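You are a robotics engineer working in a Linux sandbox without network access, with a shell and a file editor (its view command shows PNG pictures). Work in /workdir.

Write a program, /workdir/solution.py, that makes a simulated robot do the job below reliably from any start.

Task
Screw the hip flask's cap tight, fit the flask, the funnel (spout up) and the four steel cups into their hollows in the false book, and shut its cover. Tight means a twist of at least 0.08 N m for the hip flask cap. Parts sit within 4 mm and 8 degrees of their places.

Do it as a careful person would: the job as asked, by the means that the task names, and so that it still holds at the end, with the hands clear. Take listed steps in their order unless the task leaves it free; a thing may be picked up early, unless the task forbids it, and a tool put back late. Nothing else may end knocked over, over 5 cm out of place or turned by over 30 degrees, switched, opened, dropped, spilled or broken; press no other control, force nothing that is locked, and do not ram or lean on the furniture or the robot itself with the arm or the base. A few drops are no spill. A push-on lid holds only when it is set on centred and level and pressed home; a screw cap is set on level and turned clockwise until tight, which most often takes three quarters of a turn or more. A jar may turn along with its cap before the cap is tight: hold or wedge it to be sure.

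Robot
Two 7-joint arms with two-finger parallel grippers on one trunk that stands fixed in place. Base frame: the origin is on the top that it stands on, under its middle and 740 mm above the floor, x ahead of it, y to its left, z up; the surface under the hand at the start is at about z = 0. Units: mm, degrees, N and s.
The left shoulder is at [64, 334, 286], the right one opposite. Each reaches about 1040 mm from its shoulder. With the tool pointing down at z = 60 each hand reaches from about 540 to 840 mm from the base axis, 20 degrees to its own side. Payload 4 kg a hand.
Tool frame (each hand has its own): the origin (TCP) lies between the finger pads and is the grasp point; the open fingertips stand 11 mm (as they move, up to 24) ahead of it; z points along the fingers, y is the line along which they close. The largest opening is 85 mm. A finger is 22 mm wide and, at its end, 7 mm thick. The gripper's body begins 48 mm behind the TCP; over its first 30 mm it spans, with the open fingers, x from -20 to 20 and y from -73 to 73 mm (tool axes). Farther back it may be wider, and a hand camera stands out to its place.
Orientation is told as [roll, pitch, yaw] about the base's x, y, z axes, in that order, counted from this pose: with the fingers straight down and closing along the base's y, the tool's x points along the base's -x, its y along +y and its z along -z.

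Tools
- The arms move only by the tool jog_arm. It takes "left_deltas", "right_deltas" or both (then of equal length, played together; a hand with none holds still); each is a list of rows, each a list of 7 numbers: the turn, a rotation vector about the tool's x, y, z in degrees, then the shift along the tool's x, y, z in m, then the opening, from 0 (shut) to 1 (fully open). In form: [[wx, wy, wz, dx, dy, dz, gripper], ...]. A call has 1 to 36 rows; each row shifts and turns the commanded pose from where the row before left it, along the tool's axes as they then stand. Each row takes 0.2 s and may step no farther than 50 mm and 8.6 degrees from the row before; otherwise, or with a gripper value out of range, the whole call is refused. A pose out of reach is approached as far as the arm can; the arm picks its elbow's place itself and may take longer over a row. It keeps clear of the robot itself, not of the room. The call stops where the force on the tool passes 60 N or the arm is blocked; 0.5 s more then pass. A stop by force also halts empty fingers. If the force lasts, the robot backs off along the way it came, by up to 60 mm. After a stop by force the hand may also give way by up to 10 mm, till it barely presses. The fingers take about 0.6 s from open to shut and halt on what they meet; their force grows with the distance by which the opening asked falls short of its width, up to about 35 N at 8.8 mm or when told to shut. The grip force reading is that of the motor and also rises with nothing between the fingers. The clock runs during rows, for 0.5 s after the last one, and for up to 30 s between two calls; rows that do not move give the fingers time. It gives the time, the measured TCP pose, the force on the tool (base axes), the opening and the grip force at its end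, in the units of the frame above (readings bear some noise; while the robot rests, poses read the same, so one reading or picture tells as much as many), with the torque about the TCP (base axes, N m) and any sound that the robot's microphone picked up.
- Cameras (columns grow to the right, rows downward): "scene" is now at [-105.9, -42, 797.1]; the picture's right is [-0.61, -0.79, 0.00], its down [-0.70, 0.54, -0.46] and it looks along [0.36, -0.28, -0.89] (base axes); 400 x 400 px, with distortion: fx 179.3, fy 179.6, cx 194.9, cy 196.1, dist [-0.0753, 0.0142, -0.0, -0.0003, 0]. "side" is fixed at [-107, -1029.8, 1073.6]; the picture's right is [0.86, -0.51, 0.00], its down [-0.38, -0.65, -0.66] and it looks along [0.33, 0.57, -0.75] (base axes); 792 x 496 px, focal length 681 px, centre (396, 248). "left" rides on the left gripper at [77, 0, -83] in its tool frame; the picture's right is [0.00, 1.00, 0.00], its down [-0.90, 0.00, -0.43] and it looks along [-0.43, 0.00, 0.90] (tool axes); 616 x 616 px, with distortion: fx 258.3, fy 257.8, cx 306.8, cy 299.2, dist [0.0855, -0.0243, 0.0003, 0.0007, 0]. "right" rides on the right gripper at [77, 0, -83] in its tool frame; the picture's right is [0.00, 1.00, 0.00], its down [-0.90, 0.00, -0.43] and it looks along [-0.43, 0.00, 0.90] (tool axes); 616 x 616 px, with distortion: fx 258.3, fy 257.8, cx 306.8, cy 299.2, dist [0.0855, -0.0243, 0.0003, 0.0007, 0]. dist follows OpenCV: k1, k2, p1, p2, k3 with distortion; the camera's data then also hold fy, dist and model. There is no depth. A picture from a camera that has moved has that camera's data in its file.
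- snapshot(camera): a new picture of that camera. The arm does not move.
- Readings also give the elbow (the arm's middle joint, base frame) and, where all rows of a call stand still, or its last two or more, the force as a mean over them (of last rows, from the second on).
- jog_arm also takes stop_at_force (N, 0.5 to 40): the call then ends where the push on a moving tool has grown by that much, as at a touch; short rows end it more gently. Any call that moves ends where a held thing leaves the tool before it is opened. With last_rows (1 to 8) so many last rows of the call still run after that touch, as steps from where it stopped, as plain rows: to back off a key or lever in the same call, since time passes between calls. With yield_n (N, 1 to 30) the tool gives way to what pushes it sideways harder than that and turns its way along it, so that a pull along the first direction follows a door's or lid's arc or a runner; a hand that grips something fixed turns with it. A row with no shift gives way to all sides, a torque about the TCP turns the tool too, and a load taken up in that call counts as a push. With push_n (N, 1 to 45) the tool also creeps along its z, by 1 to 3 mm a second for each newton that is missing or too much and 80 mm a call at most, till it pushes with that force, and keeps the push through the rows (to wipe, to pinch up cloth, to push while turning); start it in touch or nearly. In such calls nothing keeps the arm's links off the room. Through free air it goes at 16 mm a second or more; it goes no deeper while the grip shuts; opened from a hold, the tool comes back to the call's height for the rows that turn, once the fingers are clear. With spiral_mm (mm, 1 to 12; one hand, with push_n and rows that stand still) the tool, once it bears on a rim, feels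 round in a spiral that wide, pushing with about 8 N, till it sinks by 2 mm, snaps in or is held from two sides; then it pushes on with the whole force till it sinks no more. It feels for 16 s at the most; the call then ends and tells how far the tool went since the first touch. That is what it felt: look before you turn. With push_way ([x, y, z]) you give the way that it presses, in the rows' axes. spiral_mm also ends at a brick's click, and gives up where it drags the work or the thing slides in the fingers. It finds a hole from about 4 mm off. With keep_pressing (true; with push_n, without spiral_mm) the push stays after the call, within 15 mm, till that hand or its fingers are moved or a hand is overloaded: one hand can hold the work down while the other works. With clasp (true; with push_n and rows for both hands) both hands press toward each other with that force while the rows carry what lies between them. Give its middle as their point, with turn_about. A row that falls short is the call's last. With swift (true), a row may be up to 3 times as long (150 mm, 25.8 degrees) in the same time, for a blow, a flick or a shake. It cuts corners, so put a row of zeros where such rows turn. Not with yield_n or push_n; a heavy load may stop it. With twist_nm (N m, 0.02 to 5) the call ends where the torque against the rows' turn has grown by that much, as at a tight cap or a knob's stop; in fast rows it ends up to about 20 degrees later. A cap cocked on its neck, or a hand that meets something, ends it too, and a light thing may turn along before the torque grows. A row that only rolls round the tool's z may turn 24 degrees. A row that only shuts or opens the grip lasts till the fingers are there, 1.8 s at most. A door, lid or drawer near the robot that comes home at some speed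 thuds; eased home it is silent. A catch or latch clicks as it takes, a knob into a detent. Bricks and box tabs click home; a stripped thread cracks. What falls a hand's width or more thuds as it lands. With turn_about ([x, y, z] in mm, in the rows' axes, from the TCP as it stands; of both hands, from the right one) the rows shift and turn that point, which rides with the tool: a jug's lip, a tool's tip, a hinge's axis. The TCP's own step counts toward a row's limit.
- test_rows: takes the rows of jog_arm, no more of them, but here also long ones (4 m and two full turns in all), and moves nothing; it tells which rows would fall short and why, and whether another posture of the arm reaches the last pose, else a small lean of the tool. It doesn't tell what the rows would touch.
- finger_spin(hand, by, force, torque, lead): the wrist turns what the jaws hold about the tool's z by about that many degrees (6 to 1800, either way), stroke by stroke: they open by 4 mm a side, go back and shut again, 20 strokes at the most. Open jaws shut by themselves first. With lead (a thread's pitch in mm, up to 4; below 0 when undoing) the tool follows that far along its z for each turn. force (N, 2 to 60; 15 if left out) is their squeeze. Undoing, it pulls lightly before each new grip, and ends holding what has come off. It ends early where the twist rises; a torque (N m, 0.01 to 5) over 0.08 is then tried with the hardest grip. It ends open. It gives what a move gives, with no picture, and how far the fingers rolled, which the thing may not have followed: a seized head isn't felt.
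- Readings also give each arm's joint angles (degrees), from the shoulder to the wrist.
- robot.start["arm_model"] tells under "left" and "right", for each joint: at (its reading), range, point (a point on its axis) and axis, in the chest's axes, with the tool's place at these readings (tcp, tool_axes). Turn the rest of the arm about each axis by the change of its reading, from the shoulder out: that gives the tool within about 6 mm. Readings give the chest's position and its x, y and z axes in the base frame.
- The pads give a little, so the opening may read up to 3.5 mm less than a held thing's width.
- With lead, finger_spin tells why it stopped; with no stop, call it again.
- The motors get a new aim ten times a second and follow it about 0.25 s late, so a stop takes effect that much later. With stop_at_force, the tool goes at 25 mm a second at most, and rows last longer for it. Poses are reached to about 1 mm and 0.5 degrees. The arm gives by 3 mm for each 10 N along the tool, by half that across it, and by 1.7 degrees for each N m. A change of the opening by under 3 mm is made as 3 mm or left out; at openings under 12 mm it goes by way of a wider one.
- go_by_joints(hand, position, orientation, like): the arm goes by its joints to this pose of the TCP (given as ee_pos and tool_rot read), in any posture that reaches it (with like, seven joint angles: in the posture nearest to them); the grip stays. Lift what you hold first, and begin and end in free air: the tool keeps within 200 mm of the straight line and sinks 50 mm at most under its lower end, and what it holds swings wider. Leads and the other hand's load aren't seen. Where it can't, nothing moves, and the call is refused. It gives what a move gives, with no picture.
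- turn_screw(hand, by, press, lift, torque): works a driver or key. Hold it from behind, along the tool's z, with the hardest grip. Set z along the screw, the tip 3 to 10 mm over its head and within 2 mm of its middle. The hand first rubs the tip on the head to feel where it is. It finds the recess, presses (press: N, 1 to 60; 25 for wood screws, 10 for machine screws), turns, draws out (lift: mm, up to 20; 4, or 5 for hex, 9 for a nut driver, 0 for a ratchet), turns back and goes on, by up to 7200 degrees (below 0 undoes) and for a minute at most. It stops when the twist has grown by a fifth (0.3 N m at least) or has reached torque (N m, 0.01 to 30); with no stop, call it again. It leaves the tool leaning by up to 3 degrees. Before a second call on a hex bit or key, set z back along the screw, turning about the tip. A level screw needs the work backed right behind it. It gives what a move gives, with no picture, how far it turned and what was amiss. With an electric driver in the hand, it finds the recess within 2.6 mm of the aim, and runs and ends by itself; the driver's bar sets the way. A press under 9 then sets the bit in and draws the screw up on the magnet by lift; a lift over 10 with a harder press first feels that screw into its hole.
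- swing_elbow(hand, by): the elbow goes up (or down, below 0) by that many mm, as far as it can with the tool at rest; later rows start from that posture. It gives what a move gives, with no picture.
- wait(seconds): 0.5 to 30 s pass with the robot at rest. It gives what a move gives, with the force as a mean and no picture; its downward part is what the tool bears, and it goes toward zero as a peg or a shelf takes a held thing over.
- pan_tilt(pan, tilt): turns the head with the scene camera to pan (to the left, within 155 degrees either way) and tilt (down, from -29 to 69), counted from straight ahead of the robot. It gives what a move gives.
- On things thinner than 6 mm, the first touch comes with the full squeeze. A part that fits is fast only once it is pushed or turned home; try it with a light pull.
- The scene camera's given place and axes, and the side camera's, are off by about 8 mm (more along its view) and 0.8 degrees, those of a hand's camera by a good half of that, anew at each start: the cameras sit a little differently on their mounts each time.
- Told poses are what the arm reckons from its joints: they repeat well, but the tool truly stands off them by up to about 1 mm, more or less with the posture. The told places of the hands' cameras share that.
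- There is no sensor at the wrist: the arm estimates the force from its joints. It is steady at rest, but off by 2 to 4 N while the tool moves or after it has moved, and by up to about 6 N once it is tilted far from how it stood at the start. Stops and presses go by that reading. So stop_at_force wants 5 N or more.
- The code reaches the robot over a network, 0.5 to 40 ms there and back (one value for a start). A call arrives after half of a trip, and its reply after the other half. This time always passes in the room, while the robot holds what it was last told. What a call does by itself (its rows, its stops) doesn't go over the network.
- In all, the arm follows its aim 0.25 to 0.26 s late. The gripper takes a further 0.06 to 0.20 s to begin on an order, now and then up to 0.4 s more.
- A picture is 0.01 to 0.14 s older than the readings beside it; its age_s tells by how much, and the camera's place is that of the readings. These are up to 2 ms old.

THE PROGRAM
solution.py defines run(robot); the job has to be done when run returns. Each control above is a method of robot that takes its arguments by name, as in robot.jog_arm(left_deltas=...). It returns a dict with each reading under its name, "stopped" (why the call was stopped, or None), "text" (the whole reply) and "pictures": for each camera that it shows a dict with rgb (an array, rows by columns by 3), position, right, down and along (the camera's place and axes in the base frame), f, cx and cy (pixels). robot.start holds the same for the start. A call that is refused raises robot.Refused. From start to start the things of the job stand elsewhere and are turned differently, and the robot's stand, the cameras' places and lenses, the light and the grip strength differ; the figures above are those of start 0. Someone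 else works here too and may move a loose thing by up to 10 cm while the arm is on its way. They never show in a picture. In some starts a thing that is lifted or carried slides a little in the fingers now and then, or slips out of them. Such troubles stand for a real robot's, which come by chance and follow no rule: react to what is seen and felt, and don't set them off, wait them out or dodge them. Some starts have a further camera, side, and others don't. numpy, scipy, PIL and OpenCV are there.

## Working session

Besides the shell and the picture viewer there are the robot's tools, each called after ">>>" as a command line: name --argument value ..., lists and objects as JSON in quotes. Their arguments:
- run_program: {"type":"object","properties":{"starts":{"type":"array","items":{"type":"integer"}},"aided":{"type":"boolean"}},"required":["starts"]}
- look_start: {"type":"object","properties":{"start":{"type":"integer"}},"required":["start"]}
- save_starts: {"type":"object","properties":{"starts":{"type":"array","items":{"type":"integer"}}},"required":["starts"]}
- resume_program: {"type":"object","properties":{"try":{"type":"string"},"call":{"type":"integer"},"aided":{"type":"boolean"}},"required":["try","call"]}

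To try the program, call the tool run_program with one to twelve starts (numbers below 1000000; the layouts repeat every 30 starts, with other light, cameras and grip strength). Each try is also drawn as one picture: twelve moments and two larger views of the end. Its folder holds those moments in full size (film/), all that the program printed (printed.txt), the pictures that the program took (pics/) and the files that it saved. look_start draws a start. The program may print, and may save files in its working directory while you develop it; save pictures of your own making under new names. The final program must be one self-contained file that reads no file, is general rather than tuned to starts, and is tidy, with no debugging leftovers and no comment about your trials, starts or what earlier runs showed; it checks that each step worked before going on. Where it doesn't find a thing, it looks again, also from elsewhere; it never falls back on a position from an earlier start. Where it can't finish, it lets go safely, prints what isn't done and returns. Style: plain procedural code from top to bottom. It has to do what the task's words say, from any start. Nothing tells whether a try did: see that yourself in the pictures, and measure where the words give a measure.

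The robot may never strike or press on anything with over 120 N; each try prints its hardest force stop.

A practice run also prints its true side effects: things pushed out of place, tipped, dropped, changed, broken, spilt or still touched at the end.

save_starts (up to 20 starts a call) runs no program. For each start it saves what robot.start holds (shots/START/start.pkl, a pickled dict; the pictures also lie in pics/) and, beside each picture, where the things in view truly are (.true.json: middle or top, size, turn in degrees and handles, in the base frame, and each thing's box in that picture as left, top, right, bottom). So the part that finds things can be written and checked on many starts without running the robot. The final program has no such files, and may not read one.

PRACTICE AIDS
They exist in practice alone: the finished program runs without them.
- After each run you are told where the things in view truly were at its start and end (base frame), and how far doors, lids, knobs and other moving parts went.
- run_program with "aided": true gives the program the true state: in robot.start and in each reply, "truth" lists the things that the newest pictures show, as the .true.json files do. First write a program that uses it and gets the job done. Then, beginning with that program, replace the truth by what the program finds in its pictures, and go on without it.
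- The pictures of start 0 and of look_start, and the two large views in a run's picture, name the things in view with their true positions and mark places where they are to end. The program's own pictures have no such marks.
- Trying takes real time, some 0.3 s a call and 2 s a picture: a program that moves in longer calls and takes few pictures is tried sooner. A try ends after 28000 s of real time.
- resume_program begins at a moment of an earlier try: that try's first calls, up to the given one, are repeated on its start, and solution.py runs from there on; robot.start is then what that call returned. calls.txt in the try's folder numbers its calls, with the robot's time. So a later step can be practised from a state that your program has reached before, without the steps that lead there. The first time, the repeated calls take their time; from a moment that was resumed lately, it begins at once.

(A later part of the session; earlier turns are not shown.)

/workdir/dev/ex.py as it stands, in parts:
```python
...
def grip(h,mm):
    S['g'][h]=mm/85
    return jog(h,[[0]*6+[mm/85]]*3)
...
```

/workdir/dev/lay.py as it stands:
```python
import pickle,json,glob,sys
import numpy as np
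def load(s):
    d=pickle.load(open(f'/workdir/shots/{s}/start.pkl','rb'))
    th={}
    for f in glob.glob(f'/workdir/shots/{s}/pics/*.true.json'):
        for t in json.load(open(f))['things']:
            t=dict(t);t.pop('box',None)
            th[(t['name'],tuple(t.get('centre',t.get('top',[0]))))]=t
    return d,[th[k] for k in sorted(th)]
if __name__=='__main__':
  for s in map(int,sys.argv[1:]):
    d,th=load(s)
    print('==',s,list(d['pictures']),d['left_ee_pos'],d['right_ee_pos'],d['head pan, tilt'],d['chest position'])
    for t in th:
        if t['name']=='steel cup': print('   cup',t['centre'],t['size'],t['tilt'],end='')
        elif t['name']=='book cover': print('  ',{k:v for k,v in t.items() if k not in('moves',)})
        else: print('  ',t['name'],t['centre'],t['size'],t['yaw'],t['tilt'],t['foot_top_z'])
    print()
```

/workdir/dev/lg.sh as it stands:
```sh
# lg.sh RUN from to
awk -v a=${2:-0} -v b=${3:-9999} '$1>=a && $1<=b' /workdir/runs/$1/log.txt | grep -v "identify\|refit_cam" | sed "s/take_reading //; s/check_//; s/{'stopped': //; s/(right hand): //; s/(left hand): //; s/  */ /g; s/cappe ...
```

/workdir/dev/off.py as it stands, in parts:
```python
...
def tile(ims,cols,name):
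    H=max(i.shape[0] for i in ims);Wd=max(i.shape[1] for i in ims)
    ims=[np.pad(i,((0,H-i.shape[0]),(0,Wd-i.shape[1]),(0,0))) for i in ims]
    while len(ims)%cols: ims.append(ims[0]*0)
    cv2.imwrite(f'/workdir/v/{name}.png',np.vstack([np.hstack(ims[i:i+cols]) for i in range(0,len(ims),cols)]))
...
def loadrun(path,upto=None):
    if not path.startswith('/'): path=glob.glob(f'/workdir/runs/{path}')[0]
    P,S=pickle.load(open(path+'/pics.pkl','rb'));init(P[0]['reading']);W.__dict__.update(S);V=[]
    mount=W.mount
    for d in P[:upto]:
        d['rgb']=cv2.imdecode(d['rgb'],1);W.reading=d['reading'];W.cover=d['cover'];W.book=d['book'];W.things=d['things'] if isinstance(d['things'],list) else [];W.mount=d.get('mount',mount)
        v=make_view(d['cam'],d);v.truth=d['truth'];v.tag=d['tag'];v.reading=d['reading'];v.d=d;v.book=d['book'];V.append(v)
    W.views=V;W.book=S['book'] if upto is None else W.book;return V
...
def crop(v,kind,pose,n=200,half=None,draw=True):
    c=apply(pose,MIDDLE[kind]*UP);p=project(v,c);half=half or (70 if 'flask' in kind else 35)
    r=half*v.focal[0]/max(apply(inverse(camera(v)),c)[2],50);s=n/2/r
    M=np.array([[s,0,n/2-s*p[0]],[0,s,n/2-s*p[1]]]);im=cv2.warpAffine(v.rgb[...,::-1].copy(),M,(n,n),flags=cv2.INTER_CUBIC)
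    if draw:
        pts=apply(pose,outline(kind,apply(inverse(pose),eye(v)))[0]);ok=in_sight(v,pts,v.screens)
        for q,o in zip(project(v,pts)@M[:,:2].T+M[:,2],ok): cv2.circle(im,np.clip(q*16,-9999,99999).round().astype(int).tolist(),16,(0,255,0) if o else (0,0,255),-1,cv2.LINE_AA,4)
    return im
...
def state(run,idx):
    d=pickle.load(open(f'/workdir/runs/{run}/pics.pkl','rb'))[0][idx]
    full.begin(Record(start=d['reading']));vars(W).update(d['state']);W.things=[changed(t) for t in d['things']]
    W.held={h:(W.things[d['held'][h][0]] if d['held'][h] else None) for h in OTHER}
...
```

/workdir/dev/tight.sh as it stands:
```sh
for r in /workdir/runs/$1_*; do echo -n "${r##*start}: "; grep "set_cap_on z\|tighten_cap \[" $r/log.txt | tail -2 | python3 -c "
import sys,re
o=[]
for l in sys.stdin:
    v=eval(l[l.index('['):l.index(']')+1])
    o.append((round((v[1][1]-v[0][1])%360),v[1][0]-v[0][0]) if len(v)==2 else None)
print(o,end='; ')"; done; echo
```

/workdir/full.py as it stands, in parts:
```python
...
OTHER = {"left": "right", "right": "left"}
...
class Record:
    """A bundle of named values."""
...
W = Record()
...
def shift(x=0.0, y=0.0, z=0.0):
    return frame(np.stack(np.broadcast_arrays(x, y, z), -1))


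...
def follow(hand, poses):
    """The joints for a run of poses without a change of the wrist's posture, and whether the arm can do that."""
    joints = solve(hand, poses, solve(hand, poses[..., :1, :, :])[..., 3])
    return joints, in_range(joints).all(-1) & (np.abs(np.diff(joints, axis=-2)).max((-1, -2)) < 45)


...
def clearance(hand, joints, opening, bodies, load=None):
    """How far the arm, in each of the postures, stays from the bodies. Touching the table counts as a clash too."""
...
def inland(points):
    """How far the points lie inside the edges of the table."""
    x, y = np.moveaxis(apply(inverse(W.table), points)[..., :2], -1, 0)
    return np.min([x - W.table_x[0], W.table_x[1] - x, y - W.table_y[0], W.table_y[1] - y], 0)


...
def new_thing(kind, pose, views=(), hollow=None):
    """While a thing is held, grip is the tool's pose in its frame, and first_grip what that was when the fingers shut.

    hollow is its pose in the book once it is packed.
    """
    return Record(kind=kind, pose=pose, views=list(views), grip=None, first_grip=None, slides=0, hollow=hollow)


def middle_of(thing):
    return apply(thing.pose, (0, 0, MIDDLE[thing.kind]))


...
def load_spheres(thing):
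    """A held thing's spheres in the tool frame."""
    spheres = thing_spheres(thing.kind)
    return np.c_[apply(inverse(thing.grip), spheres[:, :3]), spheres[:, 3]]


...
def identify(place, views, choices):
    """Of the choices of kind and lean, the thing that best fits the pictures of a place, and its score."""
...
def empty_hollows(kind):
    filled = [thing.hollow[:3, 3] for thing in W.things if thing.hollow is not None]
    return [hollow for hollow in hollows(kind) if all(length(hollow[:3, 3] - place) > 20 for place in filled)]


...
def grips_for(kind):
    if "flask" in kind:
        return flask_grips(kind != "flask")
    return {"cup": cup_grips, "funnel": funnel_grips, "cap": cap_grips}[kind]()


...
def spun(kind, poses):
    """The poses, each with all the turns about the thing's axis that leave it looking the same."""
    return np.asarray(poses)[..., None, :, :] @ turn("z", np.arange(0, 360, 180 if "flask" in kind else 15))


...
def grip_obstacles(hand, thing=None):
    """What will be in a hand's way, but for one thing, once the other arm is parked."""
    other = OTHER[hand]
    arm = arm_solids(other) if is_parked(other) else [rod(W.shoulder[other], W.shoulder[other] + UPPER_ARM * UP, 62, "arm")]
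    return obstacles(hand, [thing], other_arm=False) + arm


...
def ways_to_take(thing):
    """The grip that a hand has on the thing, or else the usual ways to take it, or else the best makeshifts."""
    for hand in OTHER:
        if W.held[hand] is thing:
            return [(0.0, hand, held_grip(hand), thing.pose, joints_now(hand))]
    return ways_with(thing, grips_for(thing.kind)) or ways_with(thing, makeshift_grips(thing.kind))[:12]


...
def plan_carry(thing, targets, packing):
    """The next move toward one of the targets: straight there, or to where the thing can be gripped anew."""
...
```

>>> run_program --starts '[186,188,189,190,191,192,193,194,195,196,197,198]' --aided true

```text
start 186: the program ran to its end; ended at 857 s after 488 calls; force stops 0; side effects: none; picture: runs/050_start186/film.png
truly, at the start (base frame, mm): false book middle [412.0, -383.0, 24.0], turned -10.0 degrees; hip flask middle [543.0, -520.0, 53.0], turned 23.0 degrees; small steel funnel middle [576.0, -741.0, 19.0], turned 53.0 degrees; steel cup middle [474.0, -651.0, 18.0], turned 112.0 degrees; steel cup middle [625.0, -485.0, 18.0], turned -130.0 degrees; steel cup middle [181.0, -446.0, 18.0], turned -134.0 degrees; steel cup middle [158.0, -207.0, 18.0], turned -29.0 degrees; hip flask cap middle [338.0, -610.0, 8.0], turned 161.0 degrees; book cover middle [247.0, -353.0, 94.0], turned to 150.0 degrees (shut 0.0, open 150.0)
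truly, at the end (base frame, mm): false book middle [414.0, -383.0, 24.0], turned -11.0 degrees; hip flask middle [378.0, -414.0, 16.0], turned -10.0 degrees; small steel funnel middle [399.0, -302.0, 25.0], turned 2.0 degrees; steel cup middle [455.0, -419.0, 24.0], turned 132.0 degrees; steel cup middle [464.0, -365.0, 24.0], turned -149.0 degrees; steel cup middle [444.0, -470.0, 24.0], turned -158.0 degrees; steel cup middle [473.0, -312.0, 24.0], turned 115.0 degrees; hip flask cap middle [387.0, -364.0, 16.0], turned 170.0 degrees
truly, parts that move: book cover turns from 0 (shut) to 150 (open) degrees: 150 at the start, -0 to 150 on the way, -0 at the end
At 473 s: the cup has slipped out of the fingers.
At 526 s: the cup has slipped out of the fingers.
At 587 s: the cup has slipped out of the fingers.
The job is done.
real 1561 sim 857.0 MB 337

start 188: the program ran to its end; ended at 640 s after 382 calls; force stops 0; side effects: none; picture: runs/050_start188/film.png
truly, at the start (base frame, mm): false book middle [250.0, -574.0, 24.0], turned -107.0 degrees; hip flask middle [44.0, -589.0, 53.0], turned -128.0 degrees; small steel funnel middle [309.0, -793.0, 19.0], turned 122.0 degrees; steel cup middle [116.0, -757.0, 18.0], turned 95.0 degrees; steel cup middle [24.0, -899.0, 18.0], turned 90.0 degrees; steel cup middle [26.0, -412.0, 18.0], turned 162.0 degrees; steel cup middle [9.0, -171.0, 18.0], turned 178.0 degrees; hip flask cap middle [209.0, -855.0, 8.0], turned -145.0 degrees; book cover middle [299.0, -413.0, 94.0], turned to 150.0 degrees (shut 0.0, open 150.0)
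truly, at the end (base frame, mm): false book middle [249.0, -573.0, 24.0], turned -107.0 degrees; hip flask middle [223.0, -534.0, 16.0], turned -106.0 degrees; small steel funnel middle [331.0, -567.0, 25.0], turned 149.0 degrees; steel cup middle [262.0, -626.0, 24.0], turned 108.0 degrees; steel cup middle [210.0, -609.0, 24.0], turned 163.0 degrees; steel cup middle [314.0, -641.0, 24.0], turned 103.0 degrees; steel cup middle [159.0, -592.0, 24.0], turned 55.0 degrees; hip flask cap middle [271.0, -548.0, 16.0], turned 74.0 degrees; right binocular barrel middle [148.0, 398.0, 57.0], turned -78.0 degrees
truly, parts that move: book cover turns from 0 (shut) to 150 (open) degrees: 150 at the start, -0 to 150 on the way, -0 at the end
At 147 s: the cap did not come to lie between the fingers.
The job is done.
real 1464 sim 640.1 MB 326

start 189: the program ran to its end; ended at 636 s after 375 calls; force stops 0; side effects: none; picture: runs/050_start189/film.png
truly, at the start (base frame, mm): false book middle [387.0, -287.0, 24.0], turned -77.0 degrees; hip flask middle [272.0, -589.0, 53.0], turned 12.0 degrees; small steel funnel middle [363.0, -573.0, 19.0], turned -133.0 degrees; steel cup middle [285.0, -454.0, 18.0], turned -139.0 degrees; steel cup middle [483.0, -530.0, 18.0], turned 156.0 degrees; steel cup middle [158.0, -81.0, 18.0], turned 53.0 degrees; steel cup middle [31.0, -206.0, 18.0], turned 104.0 degrees; hip flask cap middle [373.0, -664.0, 8.0], turned -16.0 degrees; book cover middle [349.0, -123.0, 94.0], turned to 150.0 degrees (shut 0.0, open 150.0)
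truly, at the end (base frame, mm): false book middle [389.0, -292.0, 24.0], turned -77.0 degrees; hip flask middle [346.0, -271.0, 16.0], turned -77.0 degrees; small steel funnel middle [455.0, -246.0, 25.0], turned -149.0 degrees; steel cup middle [373.0, -344.0, 24.0], turned -141.0 degrees; steel cup middle [426.0, -331.0, 24.0], turned -131.0 degrees; steel cup middle [478.0, -319.0, 24.0], turned -42.0 degrees; steel cup middle [320.0, -355.0, 24.0], turned -89.0 degrees; hip flask cap middle [395.0, -260.0, 16.0], turned 103.0 degrees
truly, parts that move: book cover turns from 0 (shut) to 150 (open) degrees: 150 at the start, -0 to 150 on the way, -0 at the end
At 474 s: the cup has slipped out of the fingers.
The job is done.
real 1460 sim 635.5 MB 318

start 190: the program ran to its end; ended at 991 s after 562 calls; force stops 0; side effects: none; picture: runs/050_start190/film.png
truly, at the start (base frame, mm): false book middle [292.0, -217.0, 24.0], turned 110.0 degrees; hip flask middle [398.0, -596.0, 53.0], turned -56.0 degrees; small steel funnel middle [159.0, -384.0, 19.0], turned 112.0 degrees; steel cup middle [358.0, -516.0, 18.0], turned -38.0 degrees; steel cup middle [224.0, -448.0, 18.0], turned -7.0 degrees; steel cup middle [-84.0, -234.0, 18.0], turned -54.0 degrees; steel cup middle [222.0, -38.0, 18.0], turned -57.0 degrees; hip flask cap middle [355.0, -632.0, 8.0], turned 22.0 degrees; book cover middle [349.0, -375.0, 94.0], turned to 150.0 degrees (shut 0.0, open 150.0)
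truly, at the end (base frame, mm): false book middle [291.0, -214.0, 24.0], turned 110.0 degrees; hip flask middle [335.0, -230.0, 16.0], turned -70.0 degrees; small steel funnel middle [228.0, -268.0, 25.0], turned -143.0 degrees; steel cup middle [301.0, -161.0, 24.0], turned 146.0 degrees; steel cup middle [200.0, -199.0, 24.0], turned 43.0 degrees; steel cup middle [352.0, -144.0, 24.0], turned 168.0 degrees; steel cup middle [250.0, -179.0, 24.0], turned -97.0 degrees; hip flask cap middle [287.0, -247.0, 16.0], turned 110.0 degrees
truly, parts that move: book cover turns from 0 (shut) to 150 (open) degrees: 150 at the start, -0 to 150 on the way, -0 at the end
At 344 s: the capped flask has slipped out of the fingers.
At 507 s: the capped flask has slipped out of the fingers.
At 732 s: the funnel has slipped out of the fingers.
The job is done.
real 1937 sim 990.9 MB 341

start 191: the program ran to its end; ended at 823 s after 513 calls; force stops 0; side effects: none; picture: runs/050_start191/film.png
truly, at the start (base frame, mm): false book middle [328.0, -314.0, 24.0], turned 64.0 degrees; hip flask middle [417.0, -562.0, 53.0], turned -84.0 degrees; small steel funnel middle [609.0, -590.0, 19.0], turned -18.0 degrees; steel cup middle [353.0, -662.0, 18.0], turned 170.0 degrees; steel cup middle [587.0, -485.0, 18.0], turned 98.0 degrees; steel cup middle [125.0, -189.0, 18.0], turned -125.0 degrees; hip flask cap middle [462.0, -407.0, 8.0], turned -24.0 degrees; book cover middle [255.0, -465.0, 94.0], turned to 150.0 degrees (shut 0.0, open 150.0)
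truly, at the end (base frame, mm): false book middle [329.0, -310.0, 24.0], turned 64.0 degrees; hip flask middle [350.0, -354.0, 16.0], turned -116.0 degrees; small steel funnel middle [248.0, -305.0, 25.0], turned -141.0 degrees; steel cup middle [422.0, -305.0, 24.0], turned -128.0 degrees; steel cup middle [374.0, -281.0, 24.0], turned 56.0 degrees; steel cup middle [325.0, -258.0, 24.0], turned 88.0 degrees; hip flask cap middle [305.0, -331.0, 16.0], turned 64.0 degrees
truly, parts that move: book cover turns from 0 (shut) to 150 (open) degrees: 150 at the start, -0 to 150 on the way, -0 at the end
At 422 s: the cup has slipped out of the fingers.
At 628 s: the cup has slipped out of the fingers.
The job is done.
real 1534 sim 822.7 MB 428

start 192: the program ran to its end; ended at 660 s after 448 calls; force stops 0; side effects: none; picture: runs/050_start192/film.png
truly, at the start (base frame, mm): false book middle [327.0, -376.0, 24.0], turned -85.0 degrees; hip flask middle [583.0, -518.0, 53.0], turned 80.0 degrees; small steel funnel middle [517.0, -646.0, 19.0], turned -20.0 degrees; steel cup middle [409.0, -630.0, 18.0], turned -95.0 degrees; steel cup middle [604.0, -717.0, 18.0], turned 163.0 degrees; steel cup middle [-16.0, -237.0, 18.0], turned 5.0 degrees; steel cup middle [80.0, -133.0, 18.0], turned 0.0 degrees; hip flask cap middle [586.0, -657.0, 8.0], turned -9.0 degrees; book cover middle [312.0, -209.0, 94.0], turned to 150.0 degrees (shut 0.0, open 150.0)
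truly, at the end (base frame, mm): false book middle [327.0, -379.0, 24.0], turned -86.0 degrees; hip flask middle [288.0, -352.0, 16.0], turned -86.0 degrees; small steel funnel middle [401.0, -344.0, 25.0], turned -47.0 degrees; steel cup middle [358.0, -423.0, 24.0], turned -46.0 degrees; steel cup middle [304.0, -426.0, 24.0], turned -103.0 degrees; steel cup middle [250.0, -429.0, 24.0], turned -96.0 degrees; steel cup middle [412.0, -418.0, 24.0], turned -52.0 degrees; hip flask cap middle [339.0, -348.0, 16.0], turned -86.0 degrees
truly, parts that move: book cover turns from 0 (shut) to 150 (open) degrees: 150 at the start, -0 to 150 on the way, -0 at the end
At 320 s: the capped flask has slid in the fingers.
At 380 s: the capped flask has slid in the fingers.
The job is done.
real 1301 sim 659.9 MB 323

start 193: the program ran to its end; ended at 760 s after 419 calls; force stops 0; side effects: none; picture: runs/050_start193/film.png
truly, at the start (base frame, mm): false book middle [402.0, -346.0, 24.0], turned -136.0 degrees; hip flask middle [525.0, -493.0, 53.0], turned -19.0 degrees; small steel funnel middle [320.0, -638.0, 19.0], turned 92.0 degrees; steel cup middle [260.0, -515.0, 18.0], turned -74.0 degrees; steel cup middle [375.0, -532.0, 18.0], turned -71.0 degrees; steel cup middle [225.0, -412.0, 18.0], turned 61.0 degrees; steel cup middle [8.0, -211.0, 18.0], turned -160.0 degrees; hip flask cap middle [460.0, -727.0, 8.0], turned -176.0 degrees; book cover middle [522.0, -228.0, 94.0], turned to 150.0 degrees (shut 0.0, open 150.0)
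truly, at the end (base frame, mm): false book middle [401.0, -347.0, 24.0], turned -135.0 degrees; hip flask middle [397.0, -299.0, 16.0], turned 45.0 degrees; small steel funnel middle [477.0, -380.0, 25.0], turned 167.0 degrees; steel cup middle [349.0, -359.0, 24.0], turned -43.0 degrees; steel cup middle [388.0, -399.0, 24.0], turned -71.0 degrees; steel cup middle [312.0, -322.0, 24.0], turned 32.0 degrees; steel cup middle [105.0, -394.0, 16.0], turned 18.0 degrees; hip flask cap middle [433.0, -336.0, 16.0], turned 45.0 degrees
truly, parts that move: book cover turns from 0 (shut) to 150 (open) degrees: 150 at the start, 150 to 150 on the way, 150 at the end
At 492 s: the cup has slipped out of the fingers.
At 522 s: the cup lay where no hand could grip it.
At 548 s: the cup lay where no hand could grip it.
At 585 s: the cup lay where no hand could grip it.
At 613 s: the cup lay where no hand could grip it.
At 651 s: the cup lay where no hand could grip it.
At 678 s: the cup lay where no hand could grip it.
At 716 s: the cup lay where no hand could grip it.
At 745 s: the cup lay where no hand could grip it.
Not done: a cup is not in its hollow; the cover is not shut.
real 1518 sim 759.6 MB 354

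start 194: the program ran to its end; ended at 709 s after 422 calls; force stops 0; side effects: none; picture: runs/050_start194/film.png
truly, at the start (base frame, mm): false book middle [262.0, 65.0, 24.0], turned -42.0 degrees; hip flask middle [398.0, 174.0, 53.0], turned 18.0 degrees; small steel funnel middle [520.0, 264.0, 19.0], turned -41.0 degrees; steel cup middle [450.0, 288.0, 18.0], turned 46.0 degrees; steel cup middle [376.0, 274.0, 18.0], turned 26.0 degrees; steel cup middle [84.0, -57.0, 18.0], turned -54.0 degrees; hip flask cap middle [587.0, 324.0, 8.0], turned -101.0 degrees
truly, at the end (base frame, mm): false book middle [263.0, 64.0, 24.0], turned -41.0 degrees; hip flask middle [217.0, 55.0, 16.0], turned -41.0 degrees; small steel funnel middle [291.0, 142.0, 25.0], turned -112.0 degrees; steel cup middle [316.0, 54.0, 24.0], turned -35.0 degrees; steel cup middle [280.0, 13.0, 24.0], turned 60.0 degrees; steel cup middle [244.0, -27.0, 24.0], turned 58.0 degrees; hip flask cap middle [250.0, 93.0, 16.0], turned 139.0 degrees
truly, parts that move: book cover turns from 0 (shut) to 150 (open) degrees: 150 at the start, -0 to 150 on the way, -0 at the end
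   REFUSED go_by_joints it found no way there; nothing moved
   REFUSED go_by_joints it found no way there; nothing moved
   REFUSED go_by_joints it found no way there; nothing moved
   REFUSED go_by_joints it found no way there; nothing moved
The job is done.
real 1369 sim 709.3 MB 318

start 195: the program ran to its end; ended at 784 s after 468 calls; force stops 0; side effects: none; picture: runs/050_start195/film.png
truly, at the start (base frame, mm): false book middle [303.0, -87.0, 24.0], turned 146.0 degrees; hip flask middle [38.0, -245.0, 53.0], turned 164.0 degrees; small steel funnel middle [162.0, -564.0, 19.0], turned 175.0 degrees; steel cup middle [119.0, -466.0, 18.0], turned -125.0 degrees; steel cup middle [11.0, -492.0, 18.0], turned 102.0 degrees; steel cup middle [-19.0, -95.0, 18.0], turned 13.0 degrees; steel cup middle [105.0, -105.0, 18.0], turned -45.0 degrees; hip flask cap middle [-15.0, -199.0, 8.0], turned -146.0 degrees; book cover middle [442.0, -182.0, 94.0], turned to 150.0 degrees (shut 0.0, open 150.0)
truly, at the end (base frame, mm): false book middle [298.0, -85.0, 24.0], turned 146.0 degrees; hip flask middle [344.0, -70.0, 16.0], turned 146.0 degrees; small steel funnel middle [281.0, -165.0, 25.0], turned -113.0 degrees; steel cup middle [245.0, -82.0, 24.0], turned -93.0 degrees; steel cup middle [305.0, 8.0, 24.0], turned -68.0 degrees; steel cup middle [215.0, -127.0, 24.0], turned -35.0 degrees; steel cup middle [275.0, -37.0, 24.0], turned -94.0 degrees; hip flask cap middle [316.0, -112.0, 16.0], turned -34.0 degrees; right binocular barrel middle [148.0, 698.0, 57.0], turned -78.0 degrees
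truly, parts that move: book cover turns from 0 (shut) to 150 (open) degrees: 150 at the start, -0 to 150 on the way, -0 at the end
At 567 s: the cup has slipped out of the fingers.
The job is done.
real 1714 sim 784.0 MB 323

start 196: the program ran to its end; ended at 923 s after 573 calls; force stops 0; side effects: none; picture: runs/050_start196/film.png
truly, at the start (base frame, mm): false book middle [366.0, -401.0, 24.0], turned 32.0 degrees; hip flask middle [584.0, -520.0, 53.0], turned 32.0 degrees; small steel funnel middle [191.0, -469.0, 19.0], turned 156.0 degrees; steel cup middle [265.0, -557.0, 18.0], turned -23.0 degrees; steel cup middle [500.0, -564.0, 18.0], turned 92.0 degrees; steel cup middle [244.0, -130.0, 18.0], turned -85.0 degrees; steel cup middle [5.0, -246.0, 18.0], turned 10.0 degrees; hip flask cap middle [500.0, -643.0, 8.0], turned -143.0 degrees; book cover middle [224.0, -490.0, 94.0], turned to 150.0 degrees (shut 0.0, open 150.0)
truly, at the end (base frame, mm): false book middle [371.0, -398.0, 24.0], turned 33.0 degrees; hip flask middle [366.0, -444.0, 16.0], turned 33.0 degrees; small steel funnel middle [305.0, -351.0, 25.0], turned -169.0 degrees; steel cup middle [396.0, -350.0, 24.0], turned 145.0 degrees; steel cup middle [425.0, -397.0, 24.0], turned 36.0 degrees; steel cup middle [365.0, -306.0, 24.0], turned -142.0 degrees; steel cup middle [455.0, -441.0, 24.0], turned 43.0 degrees; hip flask cap middle [339.0, -402.0, 16.0], turned 33.0 degrees
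truly, parts that move: book cover turns from 0 (shut) to 150 (open) degrees: 150 at the start, -0 to 150 on the way, -0 at the end
At 170 s: the cap has slipped out of the fingers.
At 751 s: the cup has slipped out of the fingers.
The job is done.
real 1673 sim 923.1 MB 360

start 197: the program ran to its end; ended at 652 s after 406 calls; force stops 0; side effects: none; picture: runs/050_start197/film.png
truly, at the start (base frame, mm): false book middle [375.0, -274.0, 24.0], turned -129.0 degrees; hip flask middle [334.0, -447.0, 53.0], turned 161.0 degrees; small steel funnel middle [224.0, -342.0, 19.0], turned -67.0 degrees; steel cup middle [361.0, -597.0, 18.0], turned 89.0 degrees; steel cup middle [411.0, -677.0, 18.0], turned 41.0 degrees; steel cup middle [207.0, -472.0, 18.0], turned -172.0 degrees; steel cup middle [144.0, -146.0, 18.0], turned 22.0 degrees; hip flask cap middle [433.0, -566.0, 8.0], turned 108.0 degrees; book cover middle [481.0, -144.0, 94.0], turned to 150.0 degrees (shut 0.0, open 150.0)
truly, at the end (base frame, mm): false book middle [373.0, -278.0, 24.0], turned -129.0 degrees; hip flask middle [363.0, -231.0, 16.0], turned -129.0 degrees; small steel funnel middle [451.0, -303.0, 25.0], turned 30.0 degrees; steel cup middle [365.0, -331.0, 24.0], turned 65.0 degrees; steel cup middle [323.0, -296.0, 24.0], turned 36.0 degrees; steel cup middle [282.0, -262.0, 24.0], turned -163.0 degrees; steel cup middle [407.0, -365.0, 24.0], turned -73.0 degrees; hip flask cap middle [402.0, -263.0, 16.0], turned -129.0 degrees
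truly, parts that move: book cover turns from 0 (shut) to 150 (open) degrees: 150 at the start, -0 to 150 on the way, -0 at the end
At 294 s: the capped flask has slipped out of the fingers.
The job is done.
real 1235 sim 652.3 MB 327

start 198: the program ran to its end; ended at 688 s after 431 calls; force stops 0; side effects: none; picture: runs/050_start198/film.png
truly, at the start (base frame, mm): false book middle [343.0, -354.0, 24.0], turned -52.0 degrees; hip flask middle [533.0, -412.0, 53.0], turned -84.0 degrees; small steel funnel middle [331.0, -594.0, 19.0], turned -75.0 degrees; steel cup middle [490.0, -598.0, 18.0], turned 74.0 degrees; steel cup middle [413.0, -657.0, 18.0], turned 23.0 degrees; steel cup middle [-37.0, -229.0, 18.0], turned -139.0 degrees; steel cup middle [101.0, -143.0, 18.0], turned -49.0 degrees; hip flask cap middle [182.0, -496.0, 8.0], turned -131.0 degrees; book cover middle [239.0, -223.0, 94.0], turned to 150.0 degrees (shut 0.0, open 150.0)
truly, at the end (base frame, mm): false book middle [346.0, -358.0, 24.0], turned -52.0 degrees; hip flask middle [298.0, -357.0, 16.0], turned 129.0 degrees; small steel funnel middle [388.0, -287.0, 25.0], turned -81.0 degrees; steel cup middle [396.0, -378.0, 24.0], turned 158.0 degrees; steel cup middle [353.0, -412.0, 24.0], turned 47.0 degrees; steel cup middle [311.0, -443.0, 24.0], turned 44.0 degrees; steel cup middle [438.0, -343.0, 24.0], turned -99.0 degrees; hip flask cap middle [338.0, -325.0, 16.0], turned -51.0 degrees
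truly, parts that move: book cover turns from 0 (shut) to 150 (open) degrees: 150 at the start, -0 to 150 on the way, -0 at the end
At 439 s: the cup did not come to lie between the fingers.
At 516 s: the cup has slipped out of the fingers.
The job is done.
real 1351 sim 687.9 MB 332
```

```bash
cd /workdir/dev; sh tight.sh 050; sh lg.sh 050_start193 485 530 150 | grep -v "go_by\|swing_el\|refit"; cat > t36.py <<'E'
from off import *
run='050_start193';P=pickle.load(open(f'/workdir/runs/{run}/pics.pkl','rb'))[0]
I=[i for i,d in enumerate(P) if 492<d['reading']['time']<523];print(I)
V=loadrun(run,I[-1]+1);state(run,I[-1]);U=V[I[-3]:]
t,s=identify(np.array([105,-394,0.]),U,[('cup',82.5)]);print(s,t.pose,middle_of(t),inland(middle_of(t)))
pickle.dump((I[-1],t.pose),open('/tmp/foot.pkl','wb'))
tile([crop(v,'cup',t.pose,400,130) for v in U],3,'a')
E
python3 t36.py; grep -n "^def solve" -A62 ../src/10_geom.py
```

```text
186: [(94, 70.0), (94, 50.0)]; 188: [(135, 70.0), (135, 51.0)]; 189: [(117, 70.0), (118, 50.0)]; 190: [(163, 71.0), (163, 50.0)]; 191: [(206, 71.0), (206, 51.0)]; 192: [(298, 72.0), (297, 51.0)]; 193: [(290, 71.0), (289, 51.0)]; 194: [(140, 70.0), (141, 51.0)]; 195: [(147, 71.0), (148, 51.0)]; 196: [(40, 72.0), (40, 50.0)]; 197: [(40, 71.0), (40, 51.0)]; 198: [(144, 71.0), (144, 51.0)]; 
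491.6 TROUBLE the cup has slipped out of the fingers [0.71, 0.7]
491.6 set_down TROUBLE the cup has slipped out of the fingers [0.71, 0.7]
491.6 back_off 
522.3 find_things missing [] pics 57 (47s)
522.3 PLAN NONE (13s)
522.3 drag_clear cup [ 244 -176 15] 
522.3 back_off 
[52, 53, 54, 55, 56]
0.5990309844393894 [[  -0.9    0.1   -0.5  112.4]
 [  -0.5   -0.1    0.9 -409. ]
 [   0.     1.     0.1   13.6]
 [   0.     0.     0.     1. ]] [ 103.4 -393.    16. ] 70.79496000901068
93:def solve(hand, pose, roll=None):
94-    """The joints for a pose. Of the two wrist postures, the one with the forearm's roll nearer to roll is taken."""
95-    wrist = pose[..., :3, 3] - HAND_LENGTH * pose[..., :3, 2] - W.shoulder[hand]
96-    bend = np.arccos(np.clip((length(wrist) ** 2 - UPPER_ARM ** 2 - FOREARM ** 2) / (2 * UPPER_ARM * FOREARM), -1, 1))
97-    lean = np.arctan2(length(wrist[..., :2]), wrist[..., 2])
98-    lean = lean - np.arctan2(FOREARM * np.sin(bend), UPPER_ARM + FOREARM * np.cos(bend))
99-    arm = np.degrees(np.stack([np.arctan2(wrist[..., 1], wrist[..., 0]), lean, bend], -1))
100-    rest = turn("y", -arm[..., 1] - arm[..., 2]) @ turn("z", -arm[..., 0]) @ pose @ turn("z", 180)
101-    plain = np.degrees(np.stack([np.arctan2(rest[..., 1, 2], rest[..., 0, 2]), np.arccos(np.clip(rest[..., 2, 2], -1, 1)),
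102-                                 np.arctan2(rest[..., 2, 1], -rest[..., 2, 0])], -1))
103-    flip = np.abs(plain[..., 0]) > 115 if roll is None else np.abs(wrap(plain[..., 0] - roll)) > 90
104-    return np.concatenate([arm, np.where(flip[..., None], wrap(plain * [1, -1, 1] + [180, 0, 180]), plain)], -1)
105-
106-
107-def in_range(joints):
108-    return np.all((joints >= JOINT_LOW) & (joints <= JOINT_HIGH), -1)
109-
110-
111-def follow(hand, poses):
112-    """The joints for a run of poses without a change of the wrist's posture, and whether the arm can do that."""
113-    joints = solve(hand, poses, solve(hand, poses[..., :1, :, :])[..., 3])
114-    return joints, in_range(joints).all(-1) & (np.abs(np.diff(joints, axis=-2)).max((-1, -2)) < 45)
115-
116-
117-def joints_now(hand):
118-    """The arm's present posture, as it would be with the elbow straight up."""
119-    read = np.delete(JOINT_SIGNS[hand] * W.reading[hand + "_joint angles"], 2)
120-    joints = solve(hand, W.aim[hand], read[3])
121-    return np.where(np.abs(joints - read) > 240, read + wrap(joints - read), joints)
122-
123-
124-def strain(joints):
125-    """A cost for postures near a joint's end or with the wrist nearly straight."""
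126-    room = np.minimum(joints - JOINT_LOW, JOINT_HIGH - joints)
127-    return np.sum(np.clip(1 - room / 12, 0, 1), -1) + np.clip(1 - np.abs(joints[..., 4]) / 25, 0, 1) * 2
128-
129-
130-def effort(a, b):
131-    """About how many seconds the way between two postures takes."""
132-    return np.max(np.abs(a - b) / [30, 25, 30, 40, 40, 45], -1)
133-
134-
135-def fingertip(opening):
136-    """How far the fingertips stand ahead of the TCP."""
137-    return np.sqrt(57.5 ** 2 - (opening / 2 - 5.7) ** 2) - 33.0
138-
139-
140-def hand_spheres(opening):
141-    """The gripper, its camera and the wrist as rows of x, y, z, radius in the tool frame."""
142-    half, tip = opening / 2, fingertip(opening)
143-    knuckle = np.array([45 + 0.4 * half, -60 - 0.62 * half])
144-    side = [(x, half + 3.6, tip - z, 3.7) for x in (-8, 0, 8) for z in (3.2, 10, 18, 26, 34)]
145-    side += [(x, half + y, tip - z, r) for x in (-7, 7)
146-             for y, z, r in ((7.5, 26, 5.5), (7.5, 37, 6.5), (18, 45, 7), (25.5, 51, 7))]
147-    side += [(x, half + 7.5, tip - 44.5, 7) for x in (-13, 13)]
148-    side += [(x, half / 2 + 10, tip / 2 - 61, 9) for x in (-11, 11)]
149-    side += [(x, *(knuckle + share * ([half + 25.5, tip - 51] - knuckle)), 11) for x in (-9, 9) for share in (0, 0.35, 0.7)]
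150-    side += [(x, 27, -88, 20) for x in (-25, 25)] + [(55, 27, -152, 24)]
151-    middle = [(0, 0, -112, 43), (0, 0, -150, 42), (0, 0, -190, 45), (0, 0, -230, 46), (0, 0, -270, 50),
152-              (0, 0, -HAND_LENGTH, 58), (82, 0, -95, 21), (55, 0, -105, 16)]
153-    return np.vstack([side, np.multiply(side, [1, -1, 1, 1]), middle])
154-
155-
```

View /workdir/v/a.png

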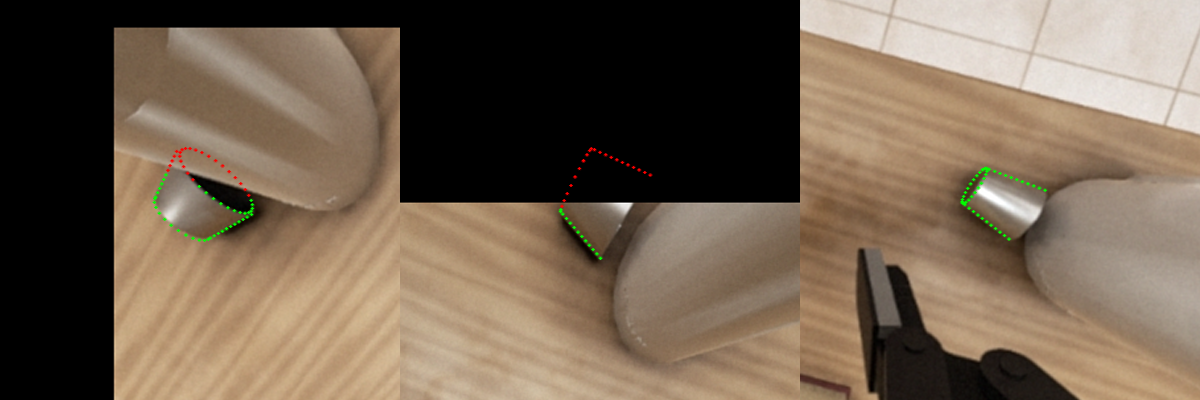

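```bash
cd /workdir/dev; cat > t37.py <<'E'
from off import *
n,pose=pickle.load(open('/tmp/foot.pkl','rb'));state('050_start193',n);W.clutter=[]
t=new_thing('cup',pose);W.things.append(t)
for hand in OTHER:
    bodies=grip_obstacles(hand,t)
    for g in grips_for(t.kind):
        for p in spun(t.kind,pose):
            T=p@g.pose
            if T[2,2]<-.05 and abs(T[2,1])<abs(g.pose[2,1])+.135:
                path=[shift(z=z)@T for z in(55,20)]+[T@shift(z=-z) for z in(0,15,35,70)]
                run,able=follow(hand,np.array(path)[None]);run=run[0]
                load=load_spheres(Record(kind=t.kind,grip=g.pose))-(0,0,0,2.5)
                c=clearance(hand,run[2:],g.width+14,bodies)
                if c.min()>-45: print(hand,g.tilt,g.cost,able,run[2].round(),c,clearance(hand,run[:2],g.width,bodies),clearance(hand,run[:2],g.width,bodies,load))
print([(round(c),h,g.tilt,g.width,g.slack) for c,h,g,*_ in ways_to_take(t)][:4])
p=plan_carry(t,W.book@np.array(empty_hollows(t.kind)),True);print(p.cost,np.isfinite(p.cost) and (p.hand,p.grip.tilt,p.grip.width,p.target[:3,3]))
E
python3 t37.py; cat t21.py
```

```text
left 135 9 [False] [-80.  94.   0. -22. 135. 152.] [-30.  -35.6 -33.7 -29.8] [-41.4 -37.7] [-41.4 -37.7]
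left -135 9 [False] [-80.  94.   0. -22. 135. -28.] [-29.  -30.4 -32.7 -28.1] [-41.4 -37.7] [-41.4 -37.7]
left 90 35 [False] [ -79.   82.   11.  -17.   89. -109.] [-35.6 -32.2 -27.9 -29.1] [-32.3 -30.9] [-32.3 -30.9]
left 90 35 [ True] [-73.  75.  33. -32.  74. -95.] [-27.3 -20.7 -11.9  -0. ] [-24.1 -24.1] [-24.1 -24.1]
left 90 35 [ True] [-68.  76.  42. -49.  71. -80.] [-19.9 -12.8  -6.2  10.8] [-16.2 -16.2] [-16.2 -16.2]
left 90 35 [ True] [-63.  80.  45. -64.  75. -67.] [-23.7 -16.3  -8.5 -18.6] [-10.6 -10.6] [-10.6 -10.6]
left 90 35 [False] [-79.  82.  11. -17.  89.  71.] [-35.6 -32.2 -29.1 -29.1] [-35.  -33.2] [-35.  -33.2]
left 90 35 [ True] [-73.  75.  33. -32.  74.  85.] [-27.3 -20.7 -11.9  -0. ] [-24.1 -24.1] [-24.1 -24.1]
left 90 35 [ True] [-68.  76.  42. -49.  71. 100.] [-19.9 -12.8  -6.2  10.8] [-16.2 -16.2] [-16.2 -16.2]
left 90 35 [ True] [-63.  80.  45. -64.  75. 113.] [-16.  -11.9  -3.2  12.2] [-10.6 -10.6] [-10.6 -10.6]
left 90 35 [ True] [-61.  88.  42. -77.  82. 121.] [-26.6 -25.3 -26.9 -24.8] [-10. -10.] [-10. -10.]
right 120 9 [False] [-59.  44. 139.   2.  34. 180.] [-2.6 -7.5 -3.2 17.9] [-24.6 -19.6] [-24.6 -19.6]
right 135 9 [False] [-59.  55. 127.   1.  51. 180.] [ 8.3 19.8 35.2 60. ] [5.2 5.2] [-1.6 -1.6]
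right -135 9 [ True] [-59.  55. 127.   1.  51.  -0.] [-5.8 19.8 35.2 60. ] [5.2 5.2] [-1.6 -1.6]
right 90 35 [False] [-135.   74.  121.   15.   60. -176.] [-19.8 -15.8  -8.1  14.2] [-16.9 -16.9] [-16.9 -16.9]
right 90 35 [False] [-131.   62.  132.   18.   46. -176.] [-23.9 -15.1  -9.4   9.1] [-20.1 -20.1] [-20.1 -20.1]
right 90 35 [False] [-125.   51.  143.   24.   32. -178.] [-29.  -21.  -10.9   2.4] [-24.7 -24.7] [-24.7 -24.7]
right 90 35 [False] [-115.   42.  154.   43.   17.  173.] [-35.1 -29.7 -21.6  -9.1] [-30.8 -30.8] [-30.8 -30.8]
right 90 35 [False] [-94.  36. 164. -56. -10. -68.] [-38.5 -36.3 -32.9 -28.1] [-34.3 -34.3] [-34.3 -34.3]
right 90 35 [False] [-57.  35. 168.  -2. -16. -85.] [-38.5 -36.5 -33.9 -29.4] [-35. -35.] [-35. -35.]
right 90 35 [False] [ -23.   35.  162. -107.    8.   55.] [-35.6 -32.2 -27.5 -24.3] [-30.9 -30.9] [-30.9 -30.9]
right 90 35 [False] [ -4.  41. 152. -34.  19.  -0.] [-27.3 -20.7 -11.9  -0. ] [-24.1 -24.1] [-24.1 -24.1]
right 90 35 [ True] [  5.  51. 141. -21.  34.  -5.] [-19.9 -12.8  -6.2  10.8] [-16.2 -16.2] [-16.2 -16.2]
right 90 35 [ True] [ 11.  62. 130. -16.  49.  -5.] [-23.7 -16.3  -8.5 -18.6] [-10.6 -10.6] [-10.6 -10.6]
right 90 35 [ True] [-131.   62.  132.   18.   46.    4.] [-23.9 -16.3  -9.4   9.1] [-20.1 -20.1] [-20.1 -20.1]
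right 90 35 [False] [-125.   51.  143.   24.   32.    2.] [-29.  -21.  -10.9   2.4] [-24.7 -24.7] [-24.7 -24.7]
right 90 35 [False] [-115.   42.  154.   43.   17.   -7.] [-35.1 -29.7 -21.6  -9.1] [-30.8 -30.8] [-30.8 -30.8]
right 90 35 [False] [-94.  36. 164. -56. -10. 112.] [-38.5 -36.3 -32.9 -28.1] [-34.3 -34.3] [-34.3 -34.3]
right 90 35 [False] [-57.  35. 168.  -2. -16.  95.] [-38.5 -36.5 -33.9 -29.4] [-35. -35.] [-35. -35.]
right 90 35 [False] [ -23.   35.  162. -107.    8. -125.] [-35.6 -32.2 -28.6 -24.3] [-33.2 -33.2] [-33.2 -33.2]
right 90 35 [False] [ -4.  41. 152. -34.  19. 180.] [-27.3 -20.7 -11.9  -0. ] [-24.1 -24.1] [-24.1 -24.1]
right 90 35 [False] [  5.  51. 141. -21.  34. 175.] [-19.9 -12.8  -6.2  10.8] [-16.2 -16.2] [-16.2 -16.2]
right 90 35 [False] [ 11.  62. 130. -16.  49. 175.] [-16.  -11.9  -3.2  12.2] [-10.6 -10.6] [-10.6 -10.6]
right 90 35 [False] [ 14.  73. 119. -14.  63. 175.] [-26.6 -25.3 -26.9 -24.8] [-10. -10.] [-10. -10.]
[]
inf False
# share of random rests in the book for which some grip exists
from off import *
import collections
rng=np.random.default_rng(1);R=collections.defaultdict(list);bad=collections.defaultdict(list)
for run,idx in (('037_start138',39),('037_start136',40),('037_start133',25),('037_start140',25)):
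    state(run,idx);W.held={h:None for h in OTHER};W.shunned=[];W.clutter=[];W.cover=150.;keep=[t for t in W.things if t.hollow is None and t.grip is None]
    for kind,leans in (('cap',(0,180,90)),('cup',(0,180,82.5)),('funnel',(0,116.5))):
        for lean in leans:
            n=0
            while n<int(sys.argv[1]):
                W.things=keep
                T=turn('z',rng.uniform(0,360))@resting(kind,lean);P=apply(T,skin_points(kind,2));p=rng.uniform((-85,-118),(85,118))
                p=np.clip(p,(-76.5,-109.5)-P[:,:2].min(0),(76.5,109.5)-P[:,:2].max(0))
                if rng.random()<.2 and kind=='cap': p=np.array(CUP_HOLLOWS[rng.integers(4)])+rng.uniform(-3,3,2)
                h=relief((*p,0),60);z=h[tuple((P[:,:2]*.97+60).round().astype(int).T)]-P[:,2]
                if abs(h[60,60]-z.max())>1.5: continue
                t=new_thing(kind,W.book@shift(*p,z.max())@T);W.things=keep+[t];n+=1
                w=[x for _ in cover_choices() for x in ways_to_take(t)];R[kind,lean].append(bool(w))
                if not w: bad[kind,lean].append((int(p[0]),int(p[1]),int(z.max()),int(yaw_of(T))))
for k in R: print(k,round(np.mean(R[k]),2),bad[k][:9])
```

```bash
cd /workdir/dev; sed -n 75,212p ../src/20_motion.py
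```

```text
    poses = forward(hand, fine)
    steps = step_between(poses[:-1], poses[1:])
    count = max(8 * length(steps[:, :3]).max() / 42, 8 * length(steps[:, 3:]).max() / 8, effort(a, b) * 4, 1)
    return np.linspace(a, b, int(np.ceil(count)) + 1)[1:]


def raised(hand, joints, height, radius, upright=False):
    """A posture like the given one with the hand up at a height and the wrist within a radius of the arm's foot."""
    pose = forward(hand, joints)
    pose[2, 3] = max(pose[2, 3], height)
    if upright:
        pose = shift(*W.shoulder[hand][:2]) @ turn("z", joints[0]) @ shift(radius, 0, height) @ hand_down(180 - joints[5])
    wrist = apply(pose, (0, 0, -HAND_LENGTH)) - W.shoulder[hand]
    far = np.sqrt(max(715.0 ** 2 - wrist[2] ** 2, 1))
    out = length(wrist[:2])
    pose[:2, 3] += unit(wrist[:2]) * (min(out, far, radius) - out)
    joints = joints + wrap(solve(hand, pose, 0 if upright else joints[3]) - joints)
    return np.clip(joints, JOINT_LOW, JOINT_HIGH)


def legs(hand, stops):
    return [joint_line(hand, a, b) for a, b in zip(stops, stops[1:]) if effort(a, b) > 1e-3] or [stops[-1][None]]


def way_through(hand, stops):
    return np.vstack(legs(hand, stops))


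def detour(start, goal, margin_of):
    """Stops between two postures, found by growing a tree of random clear steps from each till the two can be joined.

    The longer that takes, the narrower the steps may be.
    """
    trees = [[start]], [[goal]]
    for count in range(700):
        own, other, least = trees[count % 2], trees[1 - count % 2], min(3 - count / 20, 0)
        near = own[W.dice.integers(len(own))][-1] if count % 3 == 0 else start + W.dice.random(6) * (goal - start)
        wish = W.dice.normal(near - (0, 10, 0, 0, 0, 0), 35 * W.dice.random(6)).clip(JOINT_LOW, JOINT_HIGH)
        branch = min(own, key=lambda stops: effort(stops[-1], wish))
        stop = branch[-1] + (wish - branch[-1]) / max(effort(branch[-1], wish) / W.dice.uniform(0.2, 0.9), 1)
        if margin_of([branch[-1], stop]) >= least:
            own.append(branch + [stop])
            rest = min(other, key=lambda stops: effort(stops[-1], stop))
            if margin_of([stop, rest[-1]]) >= least:
                stops = (own[-1] + rest[::-1])[::1 - 2 * (count % 2)]
                for i in range(len(stops) - 2, 0, -1):
                    if margin_of([stops[i - 1], stops[i + 1]]) >= least:
                        del stops[i]
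                return stops
    return None


def clear_ways(hand, goal, patient):
    """Lists of stops that lead to the goal clear of everything, the lowest path first."""
    start, bodies, opening = joints_now(hand), obstacles(hand), min(W.reading[hand + "_width"], FULL_OPENING)
    load = None if W.held[hand] is None else load_spheres(W.held[hand])
    at_ends = clearance(hand, np.array([start, goal]), opening, bodies, load)
    ends = forward(hand, np.array([start, goal]))[:, :3, 3]

    def margin_of(stops):
        way = way_through(hand, stops)
        before = np.vstack([stops[0], way[:-1]])
        tested = np.vstack([before + share * (way - before) for share in (0.33, 0.67, 1)])
        places = forward(hand, tested)[:, :3, 3]
        wanted = np.minimum(22, np.min(at_ends - 2 + 0.12 * length(places[:, None] - ends), 1))
        room = clearance(hand, tested, opening, bodies, load)
        astray = (places[:, 2] < min(ends[:, 2].min() - 8, 70)) | (inland(places) < min(inland(ends).min() - 80, -250))
        overhang = 0 if load is None else np.clip(min(inland(ends).min(), 70) - 10 - inland(places), 0, 140) / 20
        return np.min(np.where((room < np.minimum(wanted, 3)) | astray, -99, np.minimum(room - wanted, 0) - overhang))

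    routes = [[(height, 999)] for height in (0, 130, 180, 240, 320)] + [[(240, 330)], [(320, 330)]]
    routes += [[(first, 999), (height, 185, True)] for height in (200, 260, 330) for first in (130, height)]
    narrow = []
    for route in routes:
        stops = [start, *(raised(hand, start, *leg) for leg in route), *(raised(hand, goal, *leg) for leg in route[::-1]), goal]
        margin = margin_of(stops)
        if margin >= 0:
            yield stops
        elif margin > -8:
            narrow.append((margin, stops))
    for _, stops in sorted(narrow, key=lambda route: -route[0]):
        yield stops
    stops = detour(start, goal, margin_of) if patient else None
    if stops:
        yield stops


def go_by_joints(hand, joints):
    """Go to exactly this posture. Tells whether the robot agreed to."""
    pose = forward(hand, joints)
    angles = Rotation.from_matrix((pose @ inverse(hand_down()))[:3, :3]).as_euler("xyz", degrees=True)
    try:
        reply = W.robot.go_by_joints(hand=hand, position=pose[:3, 3].tolist(), orientation=angles.tolist(),
                                     like=(JOINT_SIGNS[hand] * np.insert(joints, 2, 0)).tolist())
    except W.robot.Refused:
        return False
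    W.aim[hand] = pose
    why = take_reading(hand, reply)
    if why:
        raise Trouble(f"the {hand} arm did not get into its posture: {why}")
    return True


def tidy_elbow(hand, slack=70.0):
    """Bring the elbow back up to where the plans expect it."""
    if length(elbow_frame(hand, joints_now(hand))[:3, 3] - W.reading[hand + "_elbow"]) > slack:
        W.reading = W.robot.swing_elbow(hand=hand, by=300)


def elbow_may_stray(hand, way):
    """Whether rows will do for a way. They leave the elbow free, which is no good near the wall or right over the shoulder."""
    base_turns = way[np.abs(way[:, 1]) < 25, 0]
    if len(base_turns) and np.ptp(base_turns) / 2 + abs(W.reading[hand + "_joint angles"][2]) > 35:
        return False
    return distance_to(W.walls[0], elbow_frame(hand, way)[:, :3, 3]).min() > 270


def try_travel(hand, goal, patient=True):
    """Go through free air to a posture, by rows or else by the joints in short hops. Tells whether there was a way."""
    for stops in clear_ways(hand, goal, patient):
        way = way_through(hand, stops)
        if robot_accepts(hand, forward(hand, way)):
            by_rows = elbow_may_stray(hand, way)
            for leg in [way] if by_rows else legs(hand, stops):
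                for hop in np.array_split(leg, int(np.ceil(len(leg) / (30 if by_rows else 8)))):
                    if by_rows or not go_by_joints(hand, hop[-1]):
                        move(hand, forward(hand, hop), 49.0, rest=1)
                        tidy_elbow(hand)
            return True
        tidy_elbow(hand, 30)
    return False


def travel(hand, goal):
    if not in_range(goal) or not try_travel(hand, goal):
        raise Trouble(f"there is no clear way for the {hand} hand")
```

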